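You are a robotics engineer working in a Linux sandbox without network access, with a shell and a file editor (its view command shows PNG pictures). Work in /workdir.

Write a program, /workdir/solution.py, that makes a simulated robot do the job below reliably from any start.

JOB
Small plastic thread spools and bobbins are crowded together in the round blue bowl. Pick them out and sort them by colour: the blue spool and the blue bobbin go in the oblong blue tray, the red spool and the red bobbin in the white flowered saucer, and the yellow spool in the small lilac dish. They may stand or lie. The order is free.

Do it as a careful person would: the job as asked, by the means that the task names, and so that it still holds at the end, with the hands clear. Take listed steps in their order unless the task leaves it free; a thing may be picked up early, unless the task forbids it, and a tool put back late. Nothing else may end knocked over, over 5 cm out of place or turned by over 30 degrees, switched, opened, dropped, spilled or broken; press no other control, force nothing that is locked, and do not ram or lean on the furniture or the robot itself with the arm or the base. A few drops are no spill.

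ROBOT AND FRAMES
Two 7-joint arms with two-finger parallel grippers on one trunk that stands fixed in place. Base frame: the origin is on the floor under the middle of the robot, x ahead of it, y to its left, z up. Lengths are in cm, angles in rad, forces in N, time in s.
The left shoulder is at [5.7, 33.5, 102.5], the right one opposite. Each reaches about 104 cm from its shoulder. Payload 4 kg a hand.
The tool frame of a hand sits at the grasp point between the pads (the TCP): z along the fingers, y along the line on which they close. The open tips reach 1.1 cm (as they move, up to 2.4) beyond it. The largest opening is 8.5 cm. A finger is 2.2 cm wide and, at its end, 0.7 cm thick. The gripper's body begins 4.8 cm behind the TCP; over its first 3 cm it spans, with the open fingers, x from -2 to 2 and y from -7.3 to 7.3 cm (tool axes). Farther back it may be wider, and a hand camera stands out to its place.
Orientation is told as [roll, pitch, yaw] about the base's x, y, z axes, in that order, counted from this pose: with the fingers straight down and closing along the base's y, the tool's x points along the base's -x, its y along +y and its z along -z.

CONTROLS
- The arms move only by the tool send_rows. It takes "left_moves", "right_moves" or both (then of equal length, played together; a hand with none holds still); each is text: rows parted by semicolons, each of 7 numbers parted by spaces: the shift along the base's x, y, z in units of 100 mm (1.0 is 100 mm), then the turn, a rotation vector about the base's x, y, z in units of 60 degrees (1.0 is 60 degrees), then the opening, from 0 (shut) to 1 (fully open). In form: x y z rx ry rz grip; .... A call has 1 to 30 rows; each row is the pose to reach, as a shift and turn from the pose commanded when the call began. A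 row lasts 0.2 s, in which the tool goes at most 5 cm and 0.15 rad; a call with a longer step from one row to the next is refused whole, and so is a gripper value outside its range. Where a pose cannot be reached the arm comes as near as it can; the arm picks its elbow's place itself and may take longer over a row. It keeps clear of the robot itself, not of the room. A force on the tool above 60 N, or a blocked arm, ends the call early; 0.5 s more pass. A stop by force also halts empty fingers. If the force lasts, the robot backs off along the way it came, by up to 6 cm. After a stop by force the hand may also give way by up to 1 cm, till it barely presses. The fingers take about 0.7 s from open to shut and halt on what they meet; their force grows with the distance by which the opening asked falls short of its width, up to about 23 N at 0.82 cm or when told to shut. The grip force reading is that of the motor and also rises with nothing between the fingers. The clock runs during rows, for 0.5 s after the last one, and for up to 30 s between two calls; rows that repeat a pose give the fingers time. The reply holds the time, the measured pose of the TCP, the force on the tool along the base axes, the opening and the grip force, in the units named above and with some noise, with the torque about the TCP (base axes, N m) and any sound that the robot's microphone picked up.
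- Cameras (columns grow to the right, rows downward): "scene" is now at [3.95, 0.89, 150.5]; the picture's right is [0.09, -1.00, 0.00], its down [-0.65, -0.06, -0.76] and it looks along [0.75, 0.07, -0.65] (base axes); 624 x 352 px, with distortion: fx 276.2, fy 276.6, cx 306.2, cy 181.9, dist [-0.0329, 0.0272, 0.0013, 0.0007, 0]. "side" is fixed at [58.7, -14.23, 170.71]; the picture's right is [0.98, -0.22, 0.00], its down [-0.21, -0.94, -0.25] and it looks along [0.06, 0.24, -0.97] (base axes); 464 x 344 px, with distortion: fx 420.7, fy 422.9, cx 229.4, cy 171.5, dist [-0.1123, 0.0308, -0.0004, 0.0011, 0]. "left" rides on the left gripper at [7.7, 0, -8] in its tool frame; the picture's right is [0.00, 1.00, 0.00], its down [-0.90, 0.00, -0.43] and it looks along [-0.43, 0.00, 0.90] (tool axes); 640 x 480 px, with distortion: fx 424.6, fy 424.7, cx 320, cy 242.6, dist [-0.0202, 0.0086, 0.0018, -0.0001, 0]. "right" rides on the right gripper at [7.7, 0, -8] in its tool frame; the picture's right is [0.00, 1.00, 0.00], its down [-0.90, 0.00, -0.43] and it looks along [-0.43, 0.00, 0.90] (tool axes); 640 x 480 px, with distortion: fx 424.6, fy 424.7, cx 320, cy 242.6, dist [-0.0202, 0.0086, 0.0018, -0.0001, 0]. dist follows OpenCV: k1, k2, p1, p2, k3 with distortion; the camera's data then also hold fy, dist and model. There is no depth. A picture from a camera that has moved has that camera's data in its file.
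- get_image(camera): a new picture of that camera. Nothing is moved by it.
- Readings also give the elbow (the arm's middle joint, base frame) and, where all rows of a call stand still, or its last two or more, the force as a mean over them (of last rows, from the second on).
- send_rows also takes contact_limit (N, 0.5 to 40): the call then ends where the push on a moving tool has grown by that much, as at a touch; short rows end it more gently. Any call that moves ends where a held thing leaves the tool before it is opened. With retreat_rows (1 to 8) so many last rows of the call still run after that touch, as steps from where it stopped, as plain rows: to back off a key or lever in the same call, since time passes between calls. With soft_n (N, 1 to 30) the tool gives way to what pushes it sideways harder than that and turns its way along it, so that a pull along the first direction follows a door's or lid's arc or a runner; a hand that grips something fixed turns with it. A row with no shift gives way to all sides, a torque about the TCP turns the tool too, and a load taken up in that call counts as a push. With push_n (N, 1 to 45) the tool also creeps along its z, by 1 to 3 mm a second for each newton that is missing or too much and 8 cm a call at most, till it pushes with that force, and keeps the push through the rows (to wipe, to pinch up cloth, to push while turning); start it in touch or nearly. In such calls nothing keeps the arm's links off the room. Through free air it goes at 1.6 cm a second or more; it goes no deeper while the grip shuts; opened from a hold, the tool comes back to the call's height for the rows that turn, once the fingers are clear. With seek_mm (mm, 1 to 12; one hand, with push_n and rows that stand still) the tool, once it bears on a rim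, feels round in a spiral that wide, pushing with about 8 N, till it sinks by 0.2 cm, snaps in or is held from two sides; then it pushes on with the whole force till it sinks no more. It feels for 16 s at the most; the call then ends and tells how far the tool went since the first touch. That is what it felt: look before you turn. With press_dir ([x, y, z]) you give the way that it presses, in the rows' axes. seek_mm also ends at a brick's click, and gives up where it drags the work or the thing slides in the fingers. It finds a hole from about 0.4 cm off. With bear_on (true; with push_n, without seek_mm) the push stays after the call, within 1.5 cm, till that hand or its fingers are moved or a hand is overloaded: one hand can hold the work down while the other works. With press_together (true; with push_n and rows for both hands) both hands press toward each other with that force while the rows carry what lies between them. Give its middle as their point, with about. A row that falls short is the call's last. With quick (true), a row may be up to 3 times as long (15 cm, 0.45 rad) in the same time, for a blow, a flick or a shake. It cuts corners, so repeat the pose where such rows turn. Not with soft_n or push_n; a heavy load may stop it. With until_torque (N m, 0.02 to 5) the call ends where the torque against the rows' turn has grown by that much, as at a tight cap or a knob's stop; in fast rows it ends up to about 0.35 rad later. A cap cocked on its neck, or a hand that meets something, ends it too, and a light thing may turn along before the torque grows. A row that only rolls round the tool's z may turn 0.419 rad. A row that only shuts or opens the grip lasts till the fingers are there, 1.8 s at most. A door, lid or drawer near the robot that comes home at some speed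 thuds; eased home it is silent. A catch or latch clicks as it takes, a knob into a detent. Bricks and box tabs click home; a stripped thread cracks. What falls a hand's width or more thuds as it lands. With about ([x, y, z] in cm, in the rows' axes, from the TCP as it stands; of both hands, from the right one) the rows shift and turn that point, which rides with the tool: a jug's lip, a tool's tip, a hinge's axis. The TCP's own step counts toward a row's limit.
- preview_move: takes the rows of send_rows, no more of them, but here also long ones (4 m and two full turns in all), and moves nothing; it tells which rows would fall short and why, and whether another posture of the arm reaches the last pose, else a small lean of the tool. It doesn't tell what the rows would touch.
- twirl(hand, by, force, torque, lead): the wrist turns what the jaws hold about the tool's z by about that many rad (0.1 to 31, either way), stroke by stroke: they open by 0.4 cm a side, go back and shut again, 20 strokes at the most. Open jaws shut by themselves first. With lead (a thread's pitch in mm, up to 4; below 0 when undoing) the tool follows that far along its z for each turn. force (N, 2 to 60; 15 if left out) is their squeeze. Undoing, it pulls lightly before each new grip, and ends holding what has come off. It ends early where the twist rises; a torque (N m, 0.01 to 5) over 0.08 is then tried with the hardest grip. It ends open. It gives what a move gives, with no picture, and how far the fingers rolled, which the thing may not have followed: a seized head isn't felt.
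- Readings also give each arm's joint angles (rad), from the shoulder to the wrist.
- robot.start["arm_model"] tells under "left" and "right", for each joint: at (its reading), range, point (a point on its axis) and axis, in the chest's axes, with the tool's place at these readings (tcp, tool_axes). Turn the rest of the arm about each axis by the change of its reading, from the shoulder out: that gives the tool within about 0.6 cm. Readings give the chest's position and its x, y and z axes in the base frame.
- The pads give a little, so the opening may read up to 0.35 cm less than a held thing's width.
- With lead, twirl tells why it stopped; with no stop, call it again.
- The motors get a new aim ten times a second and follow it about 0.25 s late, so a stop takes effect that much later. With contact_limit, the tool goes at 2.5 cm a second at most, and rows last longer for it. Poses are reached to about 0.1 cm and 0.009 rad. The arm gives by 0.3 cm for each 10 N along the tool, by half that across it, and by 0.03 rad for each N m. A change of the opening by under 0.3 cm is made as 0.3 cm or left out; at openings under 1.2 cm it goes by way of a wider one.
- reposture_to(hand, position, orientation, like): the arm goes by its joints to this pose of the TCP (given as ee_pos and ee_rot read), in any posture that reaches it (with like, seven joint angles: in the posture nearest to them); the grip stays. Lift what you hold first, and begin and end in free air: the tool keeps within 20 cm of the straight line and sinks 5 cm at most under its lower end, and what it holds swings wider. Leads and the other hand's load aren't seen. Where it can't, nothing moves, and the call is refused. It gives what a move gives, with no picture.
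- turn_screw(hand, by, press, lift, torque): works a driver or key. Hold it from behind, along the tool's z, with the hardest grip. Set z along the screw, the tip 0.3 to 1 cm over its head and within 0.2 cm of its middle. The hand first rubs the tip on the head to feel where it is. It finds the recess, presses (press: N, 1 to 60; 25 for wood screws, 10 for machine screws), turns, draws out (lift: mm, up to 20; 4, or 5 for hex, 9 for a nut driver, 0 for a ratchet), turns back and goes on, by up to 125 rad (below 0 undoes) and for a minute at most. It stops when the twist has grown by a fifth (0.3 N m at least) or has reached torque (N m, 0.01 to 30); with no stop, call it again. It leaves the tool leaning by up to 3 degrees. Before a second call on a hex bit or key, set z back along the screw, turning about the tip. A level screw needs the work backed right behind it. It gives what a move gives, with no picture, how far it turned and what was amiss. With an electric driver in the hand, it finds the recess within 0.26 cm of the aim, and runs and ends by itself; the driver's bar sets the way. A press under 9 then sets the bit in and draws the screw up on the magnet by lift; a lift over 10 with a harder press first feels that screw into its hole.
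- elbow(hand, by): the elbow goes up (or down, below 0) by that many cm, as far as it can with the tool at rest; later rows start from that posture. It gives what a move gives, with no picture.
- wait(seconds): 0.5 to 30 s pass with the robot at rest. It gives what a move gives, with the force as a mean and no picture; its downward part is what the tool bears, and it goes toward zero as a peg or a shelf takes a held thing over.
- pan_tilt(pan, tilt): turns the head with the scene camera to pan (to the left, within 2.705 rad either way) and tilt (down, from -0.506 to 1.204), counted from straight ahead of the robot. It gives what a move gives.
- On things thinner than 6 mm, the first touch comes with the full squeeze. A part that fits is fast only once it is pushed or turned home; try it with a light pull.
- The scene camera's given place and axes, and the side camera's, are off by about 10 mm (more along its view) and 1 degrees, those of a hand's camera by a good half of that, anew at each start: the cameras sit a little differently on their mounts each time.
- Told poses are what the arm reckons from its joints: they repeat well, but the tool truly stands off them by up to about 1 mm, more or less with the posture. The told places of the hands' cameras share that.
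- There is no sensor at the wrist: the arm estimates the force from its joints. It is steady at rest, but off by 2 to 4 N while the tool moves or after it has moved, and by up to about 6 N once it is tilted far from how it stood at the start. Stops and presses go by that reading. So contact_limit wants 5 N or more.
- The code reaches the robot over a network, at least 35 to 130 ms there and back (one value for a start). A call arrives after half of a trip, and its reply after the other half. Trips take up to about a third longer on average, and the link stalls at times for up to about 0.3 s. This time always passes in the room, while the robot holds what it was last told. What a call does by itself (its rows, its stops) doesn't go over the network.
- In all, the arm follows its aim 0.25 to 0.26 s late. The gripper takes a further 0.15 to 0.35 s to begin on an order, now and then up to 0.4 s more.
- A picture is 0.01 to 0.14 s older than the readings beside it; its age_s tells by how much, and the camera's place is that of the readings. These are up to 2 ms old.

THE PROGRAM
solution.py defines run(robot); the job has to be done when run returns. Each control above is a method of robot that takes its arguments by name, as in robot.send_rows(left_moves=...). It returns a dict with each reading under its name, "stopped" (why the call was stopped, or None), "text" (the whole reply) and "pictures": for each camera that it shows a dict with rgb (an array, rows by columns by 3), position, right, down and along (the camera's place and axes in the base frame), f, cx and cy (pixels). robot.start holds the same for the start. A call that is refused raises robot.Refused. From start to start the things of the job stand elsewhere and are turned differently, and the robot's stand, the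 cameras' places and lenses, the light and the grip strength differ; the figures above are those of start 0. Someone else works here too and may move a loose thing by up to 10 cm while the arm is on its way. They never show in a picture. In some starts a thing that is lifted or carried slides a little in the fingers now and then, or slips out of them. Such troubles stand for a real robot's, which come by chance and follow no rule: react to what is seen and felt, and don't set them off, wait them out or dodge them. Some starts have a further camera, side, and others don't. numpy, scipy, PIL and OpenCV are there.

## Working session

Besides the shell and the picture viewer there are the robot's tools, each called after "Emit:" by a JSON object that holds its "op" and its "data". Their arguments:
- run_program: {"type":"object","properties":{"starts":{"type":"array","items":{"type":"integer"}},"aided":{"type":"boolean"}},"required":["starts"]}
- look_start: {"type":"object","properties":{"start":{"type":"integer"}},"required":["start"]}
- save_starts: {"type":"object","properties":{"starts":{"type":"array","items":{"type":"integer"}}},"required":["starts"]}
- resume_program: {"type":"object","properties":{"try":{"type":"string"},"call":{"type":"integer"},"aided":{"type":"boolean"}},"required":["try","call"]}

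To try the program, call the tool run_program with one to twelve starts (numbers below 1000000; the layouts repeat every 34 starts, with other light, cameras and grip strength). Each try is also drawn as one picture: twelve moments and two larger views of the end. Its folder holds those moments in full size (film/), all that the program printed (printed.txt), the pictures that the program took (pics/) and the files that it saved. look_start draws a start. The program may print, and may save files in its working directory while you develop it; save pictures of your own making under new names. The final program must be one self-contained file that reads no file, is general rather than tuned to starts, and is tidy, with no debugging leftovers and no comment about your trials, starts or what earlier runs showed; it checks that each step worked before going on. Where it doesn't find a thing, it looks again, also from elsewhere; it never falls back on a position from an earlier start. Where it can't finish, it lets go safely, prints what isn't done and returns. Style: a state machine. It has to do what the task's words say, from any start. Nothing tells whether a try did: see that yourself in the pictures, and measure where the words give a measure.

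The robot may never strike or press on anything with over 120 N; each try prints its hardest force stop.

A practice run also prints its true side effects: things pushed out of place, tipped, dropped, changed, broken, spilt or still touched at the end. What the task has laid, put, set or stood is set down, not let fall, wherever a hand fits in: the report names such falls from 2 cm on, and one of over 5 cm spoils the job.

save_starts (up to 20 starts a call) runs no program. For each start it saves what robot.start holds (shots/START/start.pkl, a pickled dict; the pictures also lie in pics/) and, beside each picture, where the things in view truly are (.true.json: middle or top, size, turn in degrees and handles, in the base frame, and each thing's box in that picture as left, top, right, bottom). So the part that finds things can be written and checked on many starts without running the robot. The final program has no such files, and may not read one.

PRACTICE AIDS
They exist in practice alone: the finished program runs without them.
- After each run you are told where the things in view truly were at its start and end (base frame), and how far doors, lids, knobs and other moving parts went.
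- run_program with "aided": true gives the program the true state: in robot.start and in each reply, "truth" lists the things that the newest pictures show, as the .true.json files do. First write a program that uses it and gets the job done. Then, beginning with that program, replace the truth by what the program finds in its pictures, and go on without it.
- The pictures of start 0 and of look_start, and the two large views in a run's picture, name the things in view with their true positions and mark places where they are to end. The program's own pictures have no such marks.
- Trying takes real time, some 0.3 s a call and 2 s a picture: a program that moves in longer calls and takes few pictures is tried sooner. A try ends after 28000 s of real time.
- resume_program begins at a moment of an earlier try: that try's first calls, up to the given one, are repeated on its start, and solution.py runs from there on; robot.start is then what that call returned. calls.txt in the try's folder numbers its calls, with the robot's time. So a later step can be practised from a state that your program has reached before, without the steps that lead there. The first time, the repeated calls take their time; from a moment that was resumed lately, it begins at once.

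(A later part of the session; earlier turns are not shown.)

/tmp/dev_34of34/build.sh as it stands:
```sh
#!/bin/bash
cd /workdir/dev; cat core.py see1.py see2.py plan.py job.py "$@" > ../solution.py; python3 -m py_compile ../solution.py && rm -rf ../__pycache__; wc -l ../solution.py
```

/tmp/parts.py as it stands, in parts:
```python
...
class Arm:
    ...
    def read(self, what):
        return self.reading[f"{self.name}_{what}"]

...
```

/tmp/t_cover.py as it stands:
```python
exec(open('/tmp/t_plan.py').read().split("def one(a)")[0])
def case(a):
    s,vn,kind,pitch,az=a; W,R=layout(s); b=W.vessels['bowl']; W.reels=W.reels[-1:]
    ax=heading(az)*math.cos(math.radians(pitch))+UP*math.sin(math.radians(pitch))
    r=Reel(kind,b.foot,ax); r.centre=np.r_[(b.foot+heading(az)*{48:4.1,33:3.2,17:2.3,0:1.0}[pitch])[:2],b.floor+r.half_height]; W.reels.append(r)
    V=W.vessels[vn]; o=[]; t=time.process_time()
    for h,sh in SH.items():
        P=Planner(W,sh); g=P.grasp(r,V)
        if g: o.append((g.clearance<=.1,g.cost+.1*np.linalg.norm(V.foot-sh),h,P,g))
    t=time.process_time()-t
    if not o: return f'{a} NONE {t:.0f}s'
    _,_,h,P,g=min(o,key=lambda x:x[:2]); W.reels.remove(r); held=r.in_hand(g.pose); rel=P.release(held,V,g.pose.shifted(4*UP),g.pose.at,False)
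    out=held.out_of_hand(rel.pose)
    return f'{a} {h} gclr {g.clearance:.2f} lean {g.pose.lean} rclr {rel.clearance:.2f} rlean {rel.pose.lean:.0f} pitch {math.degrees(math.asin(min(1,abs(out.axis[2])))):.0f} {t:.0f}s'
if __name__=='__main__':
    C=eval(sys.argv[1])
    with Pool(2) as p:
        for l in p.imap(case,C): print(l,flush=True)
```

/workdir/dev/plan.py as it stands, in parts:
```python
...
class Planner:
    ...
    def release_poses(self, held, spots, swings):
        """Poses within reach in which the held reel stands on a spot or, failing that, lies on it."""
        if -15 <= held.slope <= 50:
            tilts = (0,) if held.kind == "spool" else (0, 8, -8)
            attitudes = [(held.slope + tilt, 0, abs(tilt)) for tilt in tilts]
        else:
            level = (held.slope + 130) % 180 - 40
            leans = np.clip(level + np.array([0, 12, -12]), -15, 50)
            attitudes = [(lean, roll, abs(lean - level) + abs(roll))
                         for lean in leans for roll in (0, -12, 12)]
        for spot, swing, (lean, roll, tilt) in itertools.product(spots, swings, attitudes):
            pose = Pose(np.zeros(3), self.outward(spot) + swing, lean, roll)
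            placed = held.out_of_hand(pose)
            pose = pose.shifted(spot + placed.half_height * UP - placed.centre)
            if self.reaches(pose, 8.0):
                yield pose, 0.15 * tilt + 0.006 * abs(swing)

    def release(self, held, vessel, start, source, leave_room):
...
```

```bash
cd /workdir; python3 - <<'E'
def rep(p,a,b):
    s=open(p).read(); assert s.count(a)==1,a; open(p,'w').write(s.replace(a,b))
rep('/workdir/dev/plan.py','''        if -15 <= held.slope <= 50:
            tilts = (0,) if held.kind == "spool" else (0, 8, -8)
            attitudes = [(held.slope + tilt, 0, abs(tilt)) for tilt in tilts]
        else:
            level = (held.slope + 130) % 180 - 40
            leans = np.clip(level + np.array([0, 12, -12]), -15, 50)
            attitudes = [(lean, roll, abs(lean - level) + abs(roll))
                         for lean in leans for roll in (0, -12, 12)]
        for spot, swing, (lean, roll, tilt) in itertools.product(spots, swings, attitudes):
''','''        if -15 <= held.slope <= 65:
            square, tilts, rolls = held.slope, (0,) if held.kind == "spool" else (0, 8, -8), (0,)
        else:
            square, tilts, rolls = (held.slope + 130) % 180 - 40, (0, 12, -12, 24), (0, -12, 12)
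        leans = np.unique(np.clip(np.add(square, tilts), -15, 50))
        for spot, swing, lean, roll in itertools.product(spots, swings, leans, rolls):
''')
rep('/workdir/dev/plan.py','''                yield pose, 0.15 * tilt + 0.006 * abs(swing)
''','''                yield pose, 0.15 * (abs(lean - square) + abs(roll)) + 0.006 * abs(swing)
''')
E
export OMP_NUM_THREADS=1 OPENBLAS_NUM_THREADS=1; time python3 /tmp/t_cover.py "[(s,'dish','spool',p,az) for s in (7,23,5) for p in (48,33,17) for az in (0,30,60,180,300,330)]"; python3 /tmp/t_cover.py "[(s,v,k,p,az) for s in (7,15) for v in ('tray','saucer') for k,p in (('spool',48),('spool',33),('bobbin',0),('bobbin',33)) for az in (0,60,120,180,300)]" | awk '{print}' | grep -E "NONE|gclr -|rclr -|[2-9][0-9]s"
```

```text
(7, 'dish', 'spool', 48, 0) right gclr 0.51 lean 15 rclr 0.75 rlean 50 pitch 83 0s
(7, 'dish', 'spool', 48, 30) right gclr 0.51 lean 15 rclr 0.75 rlean 50 pitch 83 0s
(7, 'dish', 'spool', 48, 60) right gclr 0.50 lean 20 rclr 0.60 rlean 50 pitch 78 1s
(7, 'dish', 'spool', 48, 180) right gclr 0.62 lean 5 rclr -0.26 rlean 41 pitch 12 3s
(7, 'dish', 'spool', 48, 300) right gclr 0.35 lean 10 rclr 0.58 rlean 50 pitch 88 1s
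(7, 'dish', 'spool', 48, 330) right gclr 0.50 lean 20 rclr 0.60 rlean 50 pitch 78 0s
(7, 'dish', 'spool', 33, 0) right gclr 0.82 lean 35 rclr -0.26 rlean 26 pitch 24 0s
(7, 'dish', 'spool', 33, 30) right gclr 0.78 lean 30 rclr -0.26 rlean 21 pitch 23 0s
(7, 'dish', 'spool', 33, 60) left gclr 0.47 lean 5 rclr 0.65 rlean 50 pitch 80 0s
(7, 'dish', 'spool', 33, 180) right gclr 0.75 lean 5 rclr -0.26 rlean 26 pitch 12 2s
(7, 'dish', 'spool', 33, 300) right gclr 0.75 lean 5 rclr 0.75 rlean 50 pitch 78 1s
(7, 'dish', 'spool', 33, 330) right gclr 0.47 lean 5 rclr 0.65 rlean 50 pitch 80 1s
(7, 'dish', 'spool', 17, 0) right gclr 1.05 lean 15 rclr -0.26 rlean 22 pitch 23 1s
(7, 'dish', 'spool', 17, 30) right gclr 1.05 lean 15 rclr -0.26 rlean 22 pitch 23 1s
(7, 'dish', 'spool', 17, 60) right gclr 1.05 lean 15 rclr -0.26 rlean 22 pitch 23 1s
(7, 'dish', 'spool', 17, 180) right gclr 1.01 lean 5 rclr -0.26 rlean 46 pitch 24 2s
(7, 'dish', 'spool', 17, 300) right gclr 0.88 lean 15 rclr -0.26 rlean 22 pitch 23 1s
(7, 'dish', 'spool', 17, 330) right gclr 1.05 lean 15 rclr -0.26 rlean 22 pitch 23 1s
(23, 'dish', 'spool', 48, 0) right gclr 0.50 lean 20 rclr 0.60 rlean 50 pitch 78 0s
(23, 'dish', 'spool', 48, 30) right gclr 0.50 lean 20 rclr 0.60 rlean 50 pitch 78 0s
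(23, 'dish', 'spool', 48, 60) right gclr 0.50 lean 20 rclr 0.60 rlean 50 pitch 78 0s
(23, 'dish', 'spool', 48, 180) right gclr 0.62 lean 5 rclr -0.26 rlean 41 pitch 12 2s
(23, 'dish', 'spool', 48, 300) right gclr 0.10 lean 10 rclr 0.30 rlean 50 pitch 90 1s
(23, 'dish', 'spool', 48, 330) right gclr 0.33 lean 15 rclr 0.45 rlean 50 pitch 83 0s
(23, 'dish', 'spool', 33, 0) right gclr 0.58 lean 40 rclr -0.26 rlean 31 pitch 24 0s
(23, 'dish', 'spool', 33, 30) right gclr 0.30 lean 40 rclr -0.26 rlean 29 pitch 24 0s
(23, 'dish', 'spool', 33, 60) right gclr 0.82 lean 40 rclr -0.26 rlean 31 pitch 24 0s
(23, 'dish', 'spool', 33, 180) right gclr 0.77 lean 10 rclr -0.26 rlean 31 pitch 12 2s
(23, 'dish', 'spool', 33, 300) right gclr 0.47 lean 5 rclr 0.65 rlean 50 pitch 80 0s
(23, 'dish', 'spool', 33, 330) right gclr 0.47 lean 5 rclr 0.65 rlean 50 pitch 80 0s
(23, 'dish', 'spool', 17, 0) right gclr 1.04 lean 25 rclr -0.26 rlean 32 pitch 24 1s
(23, 'dish', 'spool', 17, 30) right gclr 1.04 lean 25 rclr -0.26 rlean 32 pitch 24 0s
(23, 'dish', 'spool', 17, 60) right gclr 1.04 lean 25 rclr -0.26 rlean 32 pitch 24 1s
(23, 'dish', 'spool', 17, 180) right gclr 0.99 lean 10 rclr -0.26 rlean 39 pitch 12 1s
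(23, 'dish', 'spool', 17, 300) left gclr 1.06 lean 30 rclr -0.26 rlean 37 pitch 24 1s
(23, 'dish', 'spool', 17, 330) right gclr 1.04 lean 25 rclr -0.26 rlean 32 pitch 24 1s
(5, 'dish', 'spool', 48, 0) left gclr 0.60 lean 0 rclr 0.66 rlean 42 pitch 90 2s
(5, 'dish', 'spool', 48, 30) left gclr 0.60 lean 0 rclr 0.66 rlean 42 pitch 90 2s
(5, 'dish', 'spool', 48, 60) left gclr 0.60 lean 0 rclr 0.66 rlean 42 pitch 90 3s
(5, 'dish', 'spool', 48, 180) left gclr 0.60 lean 0 rclr -0.26 rlean 36 pitch 12 2s
(5, 'dish', 'spool', 48, 300) left gclr 0.60 lean 0 rclr 0.66 rlean 42 pitch 90 4s
(5, 'dish', 'spool', 48, 330) left gclr 0.60 lean 0 rclr 0.66 rlean 42 pitch 90 2s
(5, 'dish', 'spool', 33, 0) left gclr 0.80 lean 0 rclr 0.60 rlean 50 pitch 83 1s
(5, 'dish', 'spool', 33, 30) left gclr 0.80 lean 0 rclr 0.60 rlean 50 pitch 83 1s
(5, 'dish', 'spool', 33, 60) right gclr 0.81 lean 5 rclr 0.70 rlean 50 pitch 78 1s
(5, 'dish', 'spool', 33, 180) left gclr 0.80 lean 0 rclr -0.26 rlean 21 pitch 12 2s
(5, 'dish', 'spool', 33, 300) left gclr 0.80 lean 0 rclr 0.60 rlean 50 pitch 83 2s
(5, 'dish', 'spool', 33, 330) left gclr 0.80 lean 0 rclr 0.60 rlean 50 pitch 83 1s
(5, 'dish', 'spool', 17, 0) left gclr 1.07 lean 5 rclr -0.26 rlean 12 pitch 23 2s
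(5, 'dish', 'spool', 17, 30) right gclr 1.07 lean 5 rclr -0.26 rlean 12 pitch 23 1s
(5, 'dish', 'spool', 17, 60) right gclr 1.07 lean 5 rclr -0.26 rlean 12 pitch 23 2s
(5, 'dish', 'spool', 17, 180) left gclr 1.04 lean 0 rclr -0.26 rlean 41 pitch 24 2s
(5, 'dish', 'spool', 17, 300) left gclr 1.07 lean 5 rclr -0.26 rlean 12 pitch 23 2s
(5, 'dish', 'spool', 17, 330) left gclr 1.07 lean 5 rclr -0.26 rlean 12 pitch 23 2s
real	0m32.852s
user	1m3.786s
sys	0m0.159s
```

```bash
cd /workdir; dev/build.sh devlog.py drop.py; awk 'length>110' dev/core.py dev/see?.py dev/plan.py dev/job.py
```

```text
1556 ../solution.py
```

Emit:
{"op": "run_program", "data": {"starts": [91,94,95,96,97,98,99,100], "aided": true}}

```text
start 91: the program ran to its end; ended at 311 s after 150 calls; force stops 0; side effects: none; picture: runs/028_start91/film.png
truly, at the start (base frame, cm): thread spool middle [74.4, -2.9, 78.1], turned -90.0 degrees; bobbin tray top [79.7, -21.3, 75.2], turned 45.0 degrees; thread spool middle [74.4, 2.5, 78.1], turned -90.0 degrees; pin saucer top [74.1, 19.6, 75.6], turned -74.0 degrees; thread spool middle [76.7, -0.2, 78.1], turned -90.0 degrees; lilac dish top [87.0, -5.2, 75.4], turned -90.0 degrees; wound bobbin middle [71.5, -1.8, 76.0], turned -90.0 degrees; wound bobbin middle [71.5, 1.4, 76.0], turned -90.0 degrees; flowered saucer middle [74.1, 19.6, 76.4], turned -74.0 degrees; button bowl middle [74.0, -0.2, 76.7], turned -90.0 degrees; bobbin tray middle [79.7, -21.3, 75.8], turned 45.0 degrees; thread spool middle [87.5, 9.8, 77.7], turned -90.0 degrees
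truly, at the end (base frame, cm): thread spool middle [81.4, -23.1, 78.1], turned -143.0 degrees; bobbin tray top [79.8, -21.3, 75.2], turned 45.0 degrees; thread spool middle [74.1, 21.4, 78.4], turned -34.0 degrees; pin saucer top [74.1, 19.6, 75.6], turned -74.0 degrees; thread spool middle [77.7, 0.8, 78.2], turned -107.0 degrees; lilac dish top [87.0, -5.2, 75.4], turned -90.0 degrees; wound bobbin middle [77.7, -19.3, 76.3], turned -137.0 degrees; wound bobbin middle [74.1, 17.6, 76.2], turned -114.0 degrees; flowered saucer middle [74.1, 19.6, 76.4], turned -74.0 degrees
drop ('spool', 'yellow') 0.0
drop ('bobbin', 'blue') 0.15
Not done: the yellow spool is not seen in the dish.

start 94: the program ran to its end; ended at 311 s after 145 calls; force stops 0; side effects: none; picture: runs/028_start94/film.png
truly, at the start (base frame, cm): thread spool middle [64.4, -2.9, 78.1], turned -90.0 degrees; bobbin tray top [66.4, -20.0, 75.2], turned 44.0 degrees; thread spool middle [64.4, 2.5, 78.1], turned -90.0 degrees; pin saucer top [65.4, 23.7, 75.6], turned 72.0 degrees; thread spool middle [66.7, -0.2, 78.1], turned -90.0 degrees; lilac dish top [76.6, -4.7, 75.4], turned 100.0 degrees; wound bobbin middle [61.5, -1.8, 76.0], turned -90.0 degrees; wound bobbin middle [61.5, 1.4, 76.0], turned -90.0 degrees; flowered saucer middle [65.4, 23.7, 76.4], turned 72.0 degrees; button bowl middle [64.0, -0.2, 76.7], turned -90.0 degrees; thread spool middle [77.5, 9.8, 77.7], turned -90.0 degrees; bobbin tray middle [66.4, -20.0, 75.8], turned 44.0 degrees; lint roller middle [85.0, 37.0, 77.6], turned -87.0 degrees
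truly, at the end (base frame, cm): thread spool middle [68.1, -21.6, 78.1], turned -147.0 degrees; bobbin tray top [66.4, -20.0, 75.2], turned 44.0 degrees; thread spool middle [65.7, 24.3, 76.9], turned 82.0 degrees; pin saucer top [65.4, 23.7, 75.6], turned 72.0 degrees; thread spool middle [76.6, -4.8, 78.1], turned -68.0 degrees; lilac dish top [76.6, -4.7, 75.4], turned 100.0 degrees; wound bobbin middle [64.9, -18.4, 76.0], turned -164.0 degrees; wound bobbin middle [65.5, 21.8, 76.2], turned -124.0 degrees; flowered saucer middle [65.4, 23.7, 76.4], turned 72.0 degrees; bobbin tray middle [66.4, -20.0, 75.8], turned 44.0 degrees
drop ('spool', 'red') 0.17
drop ('bobbin', 'red') 0.0
All five are sorted.

start 95: the program ran to its end; ended at 586 s after 167 calls; force stops 0; side effects: none; picture: runs/028_start95/film.png
truly, at the start (base frame, cm): thread spool middle [69.4, -7.9, 78.1], turned -90.0 degrees; bobbin tray top [73.3, -27.0, 75.2], turned -70.0 degrees; thread spool middle [69.4, -2.5, 78.1], turned -90.0 degrees; pin saucer top [69.0, 18.7, 75.6], turned 71.0 degrees; thread spool middle [71.7, -5.2, 78.1], turned -90.0 degrees; lilac dish top [81.4, -14.7, 75.4], turned -175.0 degrees; wound bobbin middle [66.5, -6.8, 76.0], turned -90.0 degrees; wound bobbin middle [66.5, -3.6, 76.0], turned -90.0 degrees; bobbin tray middle [73.3, -27.0, 75.8], turned -70.0 degrees; button bowl middle [69.0, -5.2, 76.7], turned -90.0 degrees; flowered saucer middle [69.0, 18.7, 76.4], turned 71.0 degrees; lilac dish middle [81.4, -14.7, 76.1], turned -175.0 degrees
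truly, at the end (base frame, cm): thread spool middle [71.3, -27.8, 78.1], turned -154.0 degrees; bobbin tray top [73.3, -27.0, 75.2], turned -70.0 degrees; thread spool middle [66.5, 3.1, 76.2], turned -46.0 degrees; pin saucer top [69.0, 18.7, 75.6], turned 71.0 degrees; thread spool middle [81.4, -14.5, 78.1], turned -76.0 degrees; lilac dish top [81.4, -14.7, 75.4], turned -175.0 degrees; wound bobbin middle [75.4, -26.1, 76.0], turned -97.0 degrees; wound bobbin middle [68.8, 20.4, 76.2], turned -109.0 degrees; bobbin tray middle [73.3, -27.0, 75.8], turned -70.0 degrees; flowered saucer middle [69.0, 18.7, 76.4], turned 71.0 degrees
drop ('spool', 'red') 0.4
drop ('bobbin', 'red') 0.13
Not done: the red spool is not seen in the saucer.

start 96: the program ran to its end; ended at 301 s after 144 calls; force stops 0; side effects: none; picture: runs/028_start96/film.png
truly, at the start (base frame, cm): thread spool middle [74.4, -2.9, 78.1], turned -90.0 degrees; bobbin tray top [73.7, -14.6, 75.2], turned -89.0 degrees; thread spool middle [74.4, 2.5, 78.1], turned -90.0 degrees; pin saucer top [77.6, 28.0, 75.6], turned 42.0 degrees; thread spool middle [76.7, -0.2, 78.1], turned -90.0 degrees; lilac dish top [87.0, -5.2, 75.4], turned -90.0 degrees; wound bobbin middle [71.5, -1.8, 76.0], turned -90.0 degrees; wound bobbin middle [71.5, 1.4, 76.0], turned -90.0 degrees; bobbin tray middle [73.7, -14.6, 75.8], turned -89.0 degrees
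truly, at the end (base frame, cm): thread spool middle [71.6, -14.7, 78.1], turned -179.0 degrees; bobbin tray top [73.7, -14.6, 75.2], turned -89.0 degrees; thread spool middle [77.6, 30.0, 78.4], turned -32.0 degrees; pin saucer top [77.6, 28.0, 75.6], turned 42.0 degrees; thread spool middle [87.1, -5.2, 76.8], turned 133.0 degrees; lilac dish top [87.1, -5.2, 75.4], turned -91.0 degrees; wound bobbin middle [75.9, -14.7, 76.0], turned -118.0 degrees; wound bobbin middle [76.2, 26.5, 76.2], turned 25.0 degrees; flowered saucer middle [77.6, 28.0, 76.4], turned 42.0 degrees
drop ('spool', 'blue') 0.23
drop ('spool', 'yellow') 0.45
All five are sorted.

start 97: the program ran to its end; ended at 319 s after 145 calls; force stops 0; side effects: none; picture: runs/028_start97/film.png
truly, at the start (base frame, cm): thread spool middle [74.4, 2.1, 78.1], turned -90.0 degrees; bobbin tray top [73.8, -11.0, 75.2], turned 139.0 degrees; thread spool middle [74.4, 7.5, 78.1], turned -90.0 degrees; pin saucer top [73.5, 32.6, 75.6], turned -159.0 degrees; thread spool middle [76.7, 4.8, 78.1], turned -90.0 degrees; lilac dish top [87.0, -0.2, 75.4], turned -90.0 degrees; wound bobbin middle [71.5, 3.2, 76.0], turned -90.0 degrees; wound bobbin middle [71.5, 6.4, 76.0], turned -90.0 degrees; bobbin tray middle [73.8, -11.0, 75.8], turned 139.0 degrees; flowered saucer middle [73.5, 32.6, 76.4], turned -159.0 degrees; button bowl middle [74.0, 4.8, 76.7], turned -90.0 degrees
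truly, at the end (base frame, cm): thread spool middle [72.1, -12.9, 76.6], turned -139.0 degrees; bobbin tray top [73.8, -11.1, 75.2], turned 139.0 degrees; thread spool middle [73.5, 34.6, 78.4], turned -10.0 degrees; pin saucer top [73.5, 32.6, 75.6], turned -159.0 degrees; thread spool middle [87.0, -0.1, 78.1], turned -113.0 degrees; lilac dish top [87.0, -0.2, 75.4], turned -90.0 degrees; wound bobbin middle [74.5, -10.2, 76.0], turned -67.0 degrees; wound bobbin middle [73.4, 30.6, 76.2], turned -98.0 degrees; flowered saucer middle [73.5, 32.6, 76.4], turned -159.0 degrees
drop ('spool', 'blue') 0.0
drop ('bobbin', 'red') 0.0
All five are sorted.

start 98: the program ran to its end; ended at 311 s after 146 calls; force stops 0; side effects: none; picture: runs/028_start98/film.png
truly, at the start (base frame, cm): thread spool middle [64.4, -2.9, 78.1], turned -90.0 degrees; bobbin tray top [68.0, -19.7, 75.2], turned 75.0 degrees; thread spool middle [64.4, 2.5, 78.1], turned -90.0 degrees; pin saucer top [70.6, 23.5, 75.6], turned -172.0 degrees; thread spool middle [66.7, -0.2, 78.1], turned -90.0 degrees; lilac dish top [75.8, -2.1, 75.4], turned -162.0 degrees; wound bobbin middle [61.5, -1.8, 76.0], turned -90.0 degrees; wound bobbin middle [61.5, 1.4, 76.0], turned -90.0 degrees; flowered saucer middle [70.6, 23.5, 76.4], turned -172.0 degrees; button bowl middle [64.0, -0.2, 76.7], turned -90.0 degrees; bobbin tray middle [68.0, -19.7, 75.8], turned 75.0 degrees; thread spool middle [77.5, 9.8, 77.7], turned -90.0 degrees; lilac dish middle [75.8, -2.1, 76.1], turned -162.0 degrees; lint roller middle [85.0, 37.0, 77.6], turned -87.0 degrees
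truly, at the end (base frame, cm): thread spool middle [70.1, -20.4, 78.1], turned -116.0 degrees; bobbin tray top [68.0, -19.7, 75.2], turned 75.0 degrees; thread spool middle [70.6, 25.3, 78.4], turned -30.0 degrees; pin saucer top [70.6, 23.5, 75.6], turned -172.0 degrees; thread spool middle [75.6, -2.1, 76.9], turned -124.0 degrees; lilac dish top [75.6, -2.1, 75.4], turned -162.0 degrees; wound bobbin middle [65.9, -19.2, 76.0], turned -136.0 degrees; wound bobbin middle [70.5, 21.4, 76.2], turned 37.0 degrees; flowered saucer middle [70.6, 23.5, 76.4], turned -172.0 degrees; bobbin tray middle [68.0, -19.7, 75.8], turned 75.0 degrees
drop ('spool', 'blue') 0.0
drop ('spool', 'yellow') 0.5
All five are sorted.

start 99: the program ran to its end; ended at 319 s after 147 calls; force stops 0; side effects: none; picture: runs/028_start99/film.png
truly, at the start (base frame, cm): thread spool middle [69.4, -2.9, 78.1], turned -90.0 degrees; bobbin tray top [68.3, -16.4, 75.2], turned -113.0 degrees; thread spool middle [69.4, 2.5, 78.1], turned -90.0 degrees; pin saucer top [70.0, 25.2, 75.6], turned -44.0 degrees; thread spool middle [71.7, -0.2, 78.1], turned -90.0 degrees; lilac dish top [81.4, -2.2, 75.4], turned 41.0 degrees; wound bobbin middle [66.5, -1.8, 76.0], turned -90.0 degrees; wound bobbin middle [66.5, 1.4, 76.0], turned -90.0 degrees; flowered saucer middle [70.0, 25.2, 76.4], turned -44.0 degrees; button bowl middle [69.0, -0.2, 76.7], turned -90.0 degrees; thread spool middle [82.5, 9.8, 77.7], turned -90.0 degrees; bobbin tray middle [68.3, -16.4, 75.8], turned -113.0 degrees; lilac dish middle [81.4, -2.2, 76.1], turned 41.0 degrees
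truly, at the end (base frame, cm): thread spool middle [70.3, -17.6, 78.1], turned -148.0 degrees; bobbin tray top [68.3, -16.4, 75.2], turned -113.0 degrees; thread spool middle [69.9, 27.0, 78.4], turned -27.0 degrees; pin saucer top [70.0, 25.2, 75.6], turned -44.0 degrees; thread spool middle [81.4, -2.3, 78.1], turned -68.0 degrees; lilac dish top [81.4, -2.2, 75.4], turned 41.0 degrees; wound bobbin middle [66.3, -15.8, 76.0], turned -148.0 degrees; wound bobbin middle [70.0, 23.2, 76.2], turned 71.0 degrees; flowered saucer middle [70.0, 25.2, 76.4], turned -44.0 degrees; bobbin tray middle [68.3, -16.4, 75.8], turned -113.0 degrees
drop ('spool', 'blue') 0.08
drop ('bobbin', 'red') 0.02
All five are sorted.

start 100: the program ran to its end; ended at 352 s after 143 calls; force stops 0; side effects: none; picture: runs/028_start100/film.png
truly, at the start (base frame, cm): thread spool middle [74.4, -7.9, 78.1], turned -90.0 degrees; bobbin tray top [79.3, -25.1, 75.2], turned 18.0 degrees; thread spool middle [74.4, -2.5, 78.1], turned -90.0 degrees; pin saucer top [77.5, 18.2, 75.6], turned -110.0 degrees; thread spool middle [76.7, -5.2, 78.1], turned -90.0 degrees; lilac dish top [87.0, -10.2, 75.4], turned -90.0 degrees; wound bobbin middle [71.5, -6.8, 76.0], turned -90.0 degrees; wound bobbin middle [71.5, -3.6, 76.0], turned -90.0 degrees; flowered saucer middle [77.5, 18.2, 76.4], turned -110.0 degrees; button bowl middle [74.0, -5.2, 76.7], turned -90.0 degrees
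truly, at the end (base frame, cm): thread spool middle [79.3, -25.3, 76.6], turned -128.0 degrees; bobbin tray top [79.3, -24.0, 75.2], turned 19.0 degrees; thread spool middle [77.5, 20.1, 78.4], turned -131.0 degrees; pin saucer top [77.5, 18.2, 75.6], turned -110.0 degrees; thread spool middle [87.4, -10.4, 78.1], turned -59.0 degrees; lilac dish top [87.3, -10.4, 75.4], turned -89.0 degrees; wound bobbin middle [78.5, -21.2, 76.0], turned -98.0 degrees; wound bobbin middle [76.2, 17.0, 76.2], turned -7.0 degrees
drop ('spool', 'blue') 0.07
drop ('spool', 'yellow') 0.27
All five are sorted.
```

```bash
cd /workdir; ls; ls dev; wc -l dev/*.py; cat dev/build.sh; ls runs | tail -20
```

```text
dev
pics
runs
shots
solution.py
start0
aided.py
base.py
build.sh
cal0.py
core.py
core_old.py
data.py
devlog.py
drop.py
e1.py
e2.py
e3.py
e4.py
job.py
plan.py
see1.py
see1_old.py
see2.py
shift.py
    85 dev/aided.py
    29 dev/base.py
    63 dev/cal0.py
   295 dev/core.py
   426 dev/core_old.py
    30 dev/data.py
    48 dev/devlog.py
    20 dev/drop.py
    35 dev/e1.py
    35 dev/e2.py
    24 dev/e3.py
    14 dev/e4.py
   487 dev/job.py
   204 dev/plan.py
   195 dev/see1.py
   153 dev/see1_old.py
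   307 dev/see2.py
    26 dev/shift.py
  2476 total
#!/bin/bash
cd /workdir/dev; cat core.py see1.py see2.py plan.py job.py "$@" > ../solution.py; python3 -m py_compile ../solution.py && rm -rf ../__pycache__; wc -l ../solution.py
026_start84
026_start85
026_start86
026_start92
027_start80
027_start84
027_start87
027_start88
027_start89
027_start90
027_start91
027_start93
028_start100
028_start91
028_start94
028_start95
028_start96
028_start97
028_start98
028_start99
```

```bash
cd /workdir; cat dev/job.py
```

```text
# ------------------------------------------------------------------ motion

class Arm:
    """One arm with its camera: moves it between poses and keeps its commanded pose."""

    def __init__(self, robot, name, world):
        self.robot, self.name, self.world = robot, name, world
        self.reading = robot.start
        model = robot.start["arm_model"][name]
        self.planner = Planner(world, np.add(model["point"][1], robot.start["chest position"]))
        self.lens = Lens()
        self.opening = self.read("opening")
        self.pose = self.measured_pose()
        self.parked = False

    def read(self, what):
        return self.reading[f"{self.name}_{what}"]

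    def measured_pose(self):
        axes = Rotation.from_euler("xyz", self.read("ee_rot")).as_matrix() * [-1, 1, -1]
        bearing, roll, pitch = Rotation.from_matrix(axes * [1, -1, -1]).as_euler("ZXY", degrees=True)
        return Pose(np.array(self.read("ee_pos")), bearing, -pitch, roll)

    def view(self):
        picture = self.robot.get_image(camera=self.name)["pictures"][self.name]
        return View(picture, self.lens, self.measured_pose(), self.read("opening"))

    def rows(self, poses):
        grip = min(1.0, self.opening / FULL_OPENING)
        rows = []
        for pose in poses:
            turn = Rotation.from_matrix(pose.axes @ self.pose.axes.T).as_rotvec(degrees=True)
            rows.append(" ".join(f"{n:.5f}" for n in [*(pose.at - self.pose.at) / 10, *turn / 60, grip]))
        return "; ".join(rows)

    def follow(self, poses, step=3.5, rest=0, **options):
        """Goes through poses in straight lines. Returns why it stopped short, or None."""
        self.parked = False
        path, last = [], self.pose
        for pose in poses:
            tilt = abs(pose.lean - last.lean) + abs(pose.roll - last.roll)
            turn = math.hypot(pose.bearing - last.bearing, tilt)
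            count = max(1, math.ceil(np.linalg.norm(pose.at - last.at) / step), math.ceil(turn / 7.0))
            path += [last.toward(pose, (i + 1) / count) for i in range(count)]
            last = pose
        path += [last] * rest
        for first in range(0, len(path), 30):
            part = path[first:first + 30]
            self.reading = self.robot.send_rows(**{f"{self.name}_moves": self.rows(part)}, **options)
            self.pose, measured = part[-1], self.measured_pose()
            way_missed = np.linalg.norm(measured.at - self.pose.at)
            turn_missed = Rotation.from_matrix(measured.axes @ self.pose.axes.T).magnitude()
            if self.reading["stopped"] or way_missed > 0.6 or turn_missed > 0.08:
                self.pose = measured
                return self.reading["stopped"] or "the arm fell short"
        return None

    def set_opening(self, opening):
        self.opening = opening
        return self.follow([self.pose], rest=2)

    def rise(self):
        """Draws the hand straight up, clear of everything on the table."""
        if self.world.table is not None and self.pose.at[2] < self.world.table + SAFE_HEIGHT - 0.1:
            self.follow([self.pose.at_height(self.world.table + SAFE_HEIGHT)], step=1.5)

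    def travel(self, pose, opening=FULL_OPENING):
        """Takes the empty hand to a pose at a safe height. Returns whether it got there."""
        for _ in range(2):
            self.rise()
            self.opening = opening
            if not self.follow(self.planner.route(self.pose, pose), rest=2):
                return True
            self.park()
        return False

    def park(self):
        """Takes the hand aside and puts the arm into its plain, elbow-up posture."""
        if self.parked:
            return
        home = Pose(np.array([48.0, 42.0 * HANDS[self.name], 103.0]), 0.0, 10.0)
        self.rise()
        if self.pose.at[2] < home.at[2] - 5:
            self.follow(self.planner.route(self.pose, home))
        posture = np.array([-math.radians(self.planner.outward(home.at)), 0.25, 0, 1.6, 0, 1.1, 0])
        orientation = Rotation.from_matrix(home.axes * [-1, 1, -1]).as_euler("xyz")
        for _ in range(5):
            off_posture = np.abs(self.read("joint angles") - posture).max() > 0.6
            if not off_posture and np.linalg.norm(self.pose.at - home.at) < 2:
                break
            try:
                self.reading = self.robot.reposture_to(
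                    hand=self.name, position=home.at.tolist(), orientation=orientation.tolist(),
                    like=posture.tolist())
                self.pose = self.measured_pose()
                break
            except self.robot.Refused:
                self.follow([self.pose.shifted((home.at - self.pose.at) / 2)])
        self.parked = True


# ------------------------------------------------------------------ the job

Option = namedtuple("Option", "job arm tight cost")


class Sorter:
    """The state machine. Each state is a method that returns the next state, or None at the end."""

    def __init__(self, robot):
        self.robot = robot
        self.world = World()
        self.arms = {name: Arm(robot, name, self.world) for name in HANDS}
        self.arm = None  # the one that is at work
        self.job = None
        self.reel = None  # the reel in question, while it is on the table
        self.held = None  # the same in the tool's frame, while it is in the hand
        self.grip = None
        self.release = None
        self.goal = None  # where the reel's vessel was last known to be
        self.repeats = 0  # of the present step, after something has changed
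        self.picks = Counter()
        self.surveys = 0
        self.surveyed = None  # the middle of the part of the table that the survey has covered
        self.unsearched = None  # the rest of the present search, once one has begun
        self.checked = False

    def run(self):
        state = self.survey
        try:
            for _ in range(MOST_STATES):
                state = state()
                if state is None:
                    break
        except self.robot.Refused as refusal:
            print("The robot refused a call:", refusal)
        self.finish()

    # ---- knowledge

    def reel_for(self, job):
        matches = [reel for reel in self.world.reels if (reel.kind, reel.colour) == (job.kind, job.colour)]
        return max(matches, key=lambda reel: reel.votes[job.colour], default=None)

    def colourless(self, kind):
        """The reels of a kind whose thread has not been seen well enough yet."""
        return [reel for reel in self.world.reels if reel.kind == kind and not reel.colour]

    def is_done(self, job):
        reel, vessel = self.reel_for(job), self.world.vessels.get(job.vessel)
        return bool(reel and vessel and vessel.holds(reel.centre))

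    def needs_moving(self, job):
        """Whether a reel is not in its vessel, or juts out over the rim of one in which it could lie flat."""
        if not self.is_done(job):
            return True
        juts_out = self.world.vessels[job.vessel].room_round(self.reel_for(job).points()) < -0.6
        return juts_out and job.vessel != "dish" and self.picks[job] < 4

    def infer_last_colour(self, kind):
        """If all reels of a kind but one are known by colour, and one colour is missing, it is that one's."""
        missing = [job.colour for job in JOBS if job.kind == kind and not self.reel_for(job)]
        unknown = self.colourless(kind)
        if len(missing) == len(unknown) == 1 and unknown[0].inspections and not unknown[0].votes["green"]:
            unknown[0].votes[missing[0]] += LEAST_VOTES

    def pick_options(self, job):
        """The hands that can do a job as things stand now."""
        reel, vessel = self.reel_for(job), self.world.vessels[job.vessel]
        for arm in self.arms.values():
            grip = arm.planner.grasp(reel, vessel)
            if grip:
                stretch = np.linalg.norm(vessel.foot - arm.planner.shoulder)
                yield Option(job, arm, grip.clearance <= 0.1, grip.cost + 0.1 * stretch)

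    def search_points(self):
        """The points to look at for what is missing: under the hand first, then the table round the bowl."""
        here = np.r_[self.arm.pose.at[:2], self.world.table]
        bowl = self.world.vessels.get("bowl")
        middle = bowl.foot if bowl else self.surveyed
        grid = [middle + (x, y, 0.0) for x in (0.0, 12.0) for y in (-32.0, -16.0, 0.0, 16.0, 32.0)]
        return [here] + sorted(grid, key=lambda point: np.linalg.norm(point - here))

    # ---- shared actions

    def use(self, arm):
        for other in self.arms.values():
            if other is not arm:
                other.park()
        self.arm = arm

    def nearer_arm(self, point):
        return min(self.arms.values(), key=lambda arm: np.linalg.norm(arm.planner.shoulder - point)
                   - 4.0 * (arm is self.arm))

    def look(self):
        """Takes a picture and learns from it. Returns the reels that it shows on the table."""
        view = self.arm.view()
        if self.held:
            carried = self.held.out_of_hand(view.tool)
            self.held.votes.update(thread_votes(view, carried, self.world))
            view.paint(view.free, carried.points(), 14)
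        return absorb(self.world, view)

    def look_down_at(self, point, height=23.0):
        pose = self.arm.planner.overhead(point, height)
        return self.look() if pose and self.arm.travel(pose) else []

    def confirm(self, reel, shown):
        """Whether a close look has shown a reel; if not, the reel is struck out, to be searched for anew."""
        if reel not in shown and reel in self.world.reels:
            self.world.reels.remove(reel)
        return reel in shown

    def still_holds(self):
        slipped_out = "left the tool" in str(self.arm.reading["stopped"])
        return self.arm.read("opening") > self.held.width - 0.5 and not slipped_out

    def carry_to(self, pose):
        """Takes the held reel over a pose, no higher than it must. Returns why it stopped short, or None."""
        arm = self.arm
        height = arm.planner.carry_height(arm.pose, pose, self.held)
        start = arm.pose.at_height(height)
        return arm.follow([start] + arm.planner.route(start, pose.at_height(height)), step=2.0, rest=2)

    def lower_to_touch(self, grip):
        """Lowers the held reel until it bears. Returns how far above the grip's pose that was."""
        arm, pose = self.arm, grip.pose
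        if not arm.follow([pose.shifted(1.0 * UP)], step=0.5, contact_limit=6):
            arm.follow([pose.shifted(-grip.leeway * UP)], step=0.2, contact_limit=5)
        return np.linalg.norm((arm.pose.at - pose.at)[:2]) + arm.pose.at[2] - pose.at[2]

    def let_go(self, opening):
        self.reel = self.held.out_of_hand(self.arm.pose)
        self.held = None
        self.world.reels.append(self.reel)
        self.arm.set_opening(opening)
        self.arm.rise()

    # ---- states

    def survey(self):
        """Looks over the table with both hands, and finds its height and the cameras' true mounts."""
        self.surveys += 1
        if self.surveys > 3:
            return None
        ahead = (62.0, 66.0, 57.0)[self.surveys - 1]
        views, middle = [], None
        for arm in self.arms.values():
            arm.park()
        for name, side in HANDS.items():
            self.use(self.arms[name])
            arm = self.arm
            arm.lens = Lens()
            for aside in (24.0, 6.0):
                if not arm.travel(Pose(np.array([ahead, side * aside, 104.0]), -15.0 * side, 32.0)):
                    return self.survey
                views.append(arm.view())
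            self.world.table = table_height(*views) if middle is None else middle[2]
            if self.world.table is None:
                return self.survey
            middle = np.array([ahead + 5.0, 0.0, self.world.table])
            for swing, lean in ((-70.0 * side, 42.0), (0.0, 10.0), (70.0 * side, 42.0)):
                pose = arm.planner.aimed(middle, 28.0, swing, lean)
                if arm.planner.reaches(pose) and arm.travel(pose):
                    views.append(arm.view())
        table = calibrate(views, middle)
        if table is None:
            return self.survey
        self.world.table, self.surveyed = table, middle
        for view in sorted(views, key=lambda view: -view.at[2]):
            absorb(self.world, view)
        return self.choose

    def choose(self):
        """Picks the next reel and the hand for it, or decides what has to be looked at first."""
        for kind in REEL_SIZE:
            self.infer_last_colour(kind)
        waiting = [job for job in JOBS if self.needs_moving(job) and self.picks[job] < MOST_PICKS]
        options = []
        for job in waiting:
            reel, vessel = self.reel_for(job), self.world.vessels.get(job.vessel)
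            if reel and vessel:
                options += self.pick_options(job)
                if not all(option.tight for option in options):
                    break
                continue
            unknown = [other for other in self.colourless(job.kind) if other.inspections < 3]
            if unknown and not reel:
                self.reel = min(unknown, key=lambda other: other.inspections)
                return self.inspect
            if self.unsearched is None:
                self.unsearched = self.search_points()
            if self.unsearched:
                return self.search
        if not options:
            return None if self.checked else self.check
        best = min(options, key=lambda option: (option.tight, option.cost))
        self.job, self.reel = best.job, self.reel_for(best.job)
        self.picks[self.job] += 1
        self.checked, self.unsearched = False, None
        self.use(best.arm)
        return self.approach

    def inspect(self):
        """Looks at a reel from the side to see the colour of its thread."""
        self.use(self.nearer_arm(self.reel.centre))
        poses = self.arm.planner.side_views(self.reel)
        if poses and self.arm.travel(poses[2 * self.reel.inspections % len(poses)]):
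            self.look()
        self.reel.inspections += 1
        return self.choose

    def search(self):
        """Looks at the next part of the table for what is missing."""
        point = self.unsearched.pop(0)
        self.use(self.nearer_arm(point))
        self.look_down_at(point, 30.0)
        return self.choose

    def approach(self):
        """Takes a close look at the reel and its neighbours from above."""
        self.repeats = 0
        shown = self.look_down_at(self.reel.centre, 23.0 + 2.5 * ((self.picks[self.job] - 1) % 3))
        return self.hover if self.confirm(self.reel, shown) else self.choose

    def hover(self):
        """Brings the open fingers over the reel, and makes sure that nothing has been moved meanwhile."""
        arm, reel = self.arm, self.reel
        vessel = self.world.vessels.get(self.job.vessel)
        grip = arm.planner.grasp(reel, vessel) if vessel else None
        self.repeats += 1
        if grip is None or self.repeats > 3:
            return self.choose
        fingers = gripper_points(grip.opening)
        aimed_at, self.goal = reel.centre, vessel.foot
        if not arm.travel(grip.pose.at_height(self.world.table + SAFE_HEIGHT), grip.opening):
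            return self.choose
        self.look()
        if reel is not self.reel_for(self.job) or self.job.vessel not in self.world.vessels:
            return self.choose
        shift = (reel.centre - aimed_at) * (1, 1, 0)
        self.grip = replace(grip, pose=grip.pose.shifted(shift))
        room = arm.planner.swept_clearance(self.grip.pose.place(fingers), reel)
        return self.descend if np.linalg.norm(shift) < 0.6 and grip.still_fits(room) else self.hover

    def descend(self):
        """Lowers the fingers round the reel, feeling for anything in their way."""
        arm, pose = self.arm, self.grip.pose
        clear = arm.planner.passing_height(pose, pose, gripper_points(self.grip.opening))
        if arm.follow([pose.at_height(min(clear, arm.pose.at[2])), pose], step=0.6, contact_limit=6):
            if np.linalg.norm(arm.pose.at - pose.at) > (1.0 if self.reel.kind == "spool" else 0.45):
                arm.rise()
                return self.choose
            arm.follow([arm.pose.shifted(0.2 * UP)])
        return self.grasp

    def grasp(self):
        """Shuts the fingers and checks by their opening that they have the reel."""
        arm = self.arm
        arm.set_opening(0.0)
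        if not -0.45 < arm.read("opening") - self.reel.width < 0.3:
            arm.set_opening(self.grip.opening)
            arm.rise()
            return self.choose
        held = self.reel.in_hand(arm.pose)
        self.held = replace(held, centre=held.centre * (1, 0, 1), axis=unit(held.axis * (1, 0, 1)),
                            votes=Counter({self.job.colour: LEAST_VOTES}))
        self.grip = replace(self.grip, pose=arm.pose)
        self.world.reels.remove(self.reel)
        return self.lift

    def lift(self):
        """Lifts the reel just clear of the rim, and looks at how it sits and at its colour."""
        arm = self.arm
        self.repeats = 0
        height = self.world.table + 4.5 - arm.pose.at_height(0).place(self.held.points())[:, 2].min()
        stopped = arm.follow([arm.pose.at_height(height)], step=1.2, rest=1)
        if not self.still_holds():
            return self.recover
        if stopped:
            return self.put_back
        self.look()
        return self.carry if self.held.colour == self.job.colour else self.put_back

    def carry(self):
        """Carries the reel over its place, and makes sure that the vessel is still where it was."""
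        arm, name = self.arm, self.job.vessel
        self.repeats += 1
        if self.repeats > 7:
            return self.put_back
        vessel = self.world.vessels.get(name)
        if vessel is None or np.linalg.norm(vessel.foot - self.goal) > 1.5:
            return self.look_again
        more_to_come = any(job.vessel == name and job != self.job and not self.is_done(job) for job in JOBS)
        self.release = arm.planner.release(self.held, vessel, arm.pose, self.grip.pose.at, more_to_come)
        if self.release is None:
            return self.put_back
        stopped = self.carry_to(self.release.pose)
        if not self.still_holds():
            return self.recover
        if stopped:
            return self.put_back
        self.look()
        if not vessel.stands_like(self.world.vessels.get(name)):
            return self.carry
        load = np.vstack([gripper_points(self.release.opening), self.held.points()])
        room = arm.planner.swept_clearance(self.release.pose.place(load), wall_grace=1.0)
        return self.set_down if self.release.still_fits(room) else self.carry

    def look_again(self):
        """Something has changed at the vessel: looks down on it and its contents, the reel in the hand."""
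        arm, name = self.arm, self.job.vessel
        if name in self.world.vessels:
            self.goal = self.world.vessels[name].foot
        pose = arm.planner.overhead(self.goal - 5.0 * heading(arm.planner.outward(self.goal)), 28.0)
        if pose and not self.carry_to(pose):
            arm.follow([pose], step=2.0, rest=2)
        if not self.still_holds():
            return self.recover
        self.look()
        return self.carry if name in self.world.vessels else self.put_back

    def set_down(self):
        """Lowers the reel until the vessel bears it, and lets go."""
        short = self.lower_to_touch(self.release)
        if not self.still_holds():
            return self.recover
        if 1.4 < short < 3.0:  # little enough for the reel to have slid down in the fingers
            self.held = replace(self.held, centre=self.held.centre - 1.1 * UP @ self.arm.pose.axes)
        if short > 1.4:
            return self.look_again
        self.let_go(self.release.opening)
        return self.verify

    def put_back(self):
        """Sets the reel down where it was taken from."""
        self.carry_to(self.grip.pose)
        if self.still_holds():
            self.lower_to_touch(self.grip)
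        if not self.still_holds():
            return self.recover
        self.let_go(self.grip.opening)
        return self.verify

    def recover(self):
        """The reel has left the fingers: draws the hand clear and looks at what lies below."""
        self.held = None
        self.arm.rise()
        self.look_down_at(self.arm.pose.at, 27.0)
        return self.choose

    def verify(self):
        """Looks at the reel that was just set down."""
        self.look_down_at(self.reel.centre)
        return self.choose

    def check(self):
        """Looks once more at every reel that counts as sorted; one that is not seen there no longer does."""
        shown = []
        for job in sorted(JOBS, key=lambda job: job.vessel == "saucer"):
            reel = self.reel_for(job)
            if self.is_done(job) and reel not in shown:
                self.use(self.nearer_arm(reel.centre))
                shown += self.look_down_at(reel.centre)
                self.confirm(reel, shown)
        self.checked, self.unsearched = True, None
        return self.choose

    def finish(self):
        """Leaves the hands empty and clear, and reports."""
        try:
            if self.held:
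                self.put_back()
            for arm in self.arms.values():
                arm.park()
        except self.robot.Refused as refusal:
            print("The robot refused a call:", refusal)
        undone = [f"the {job.colour} {job.kind} is not seen in the {job.vessel}"
                  for job in JOBS if not self.is_done(job)]
        print("Not done: " + "; ".join(undone) + "." if undone else "All five are sorted.")


def run(robot):
    Sorter(robot).run()
```

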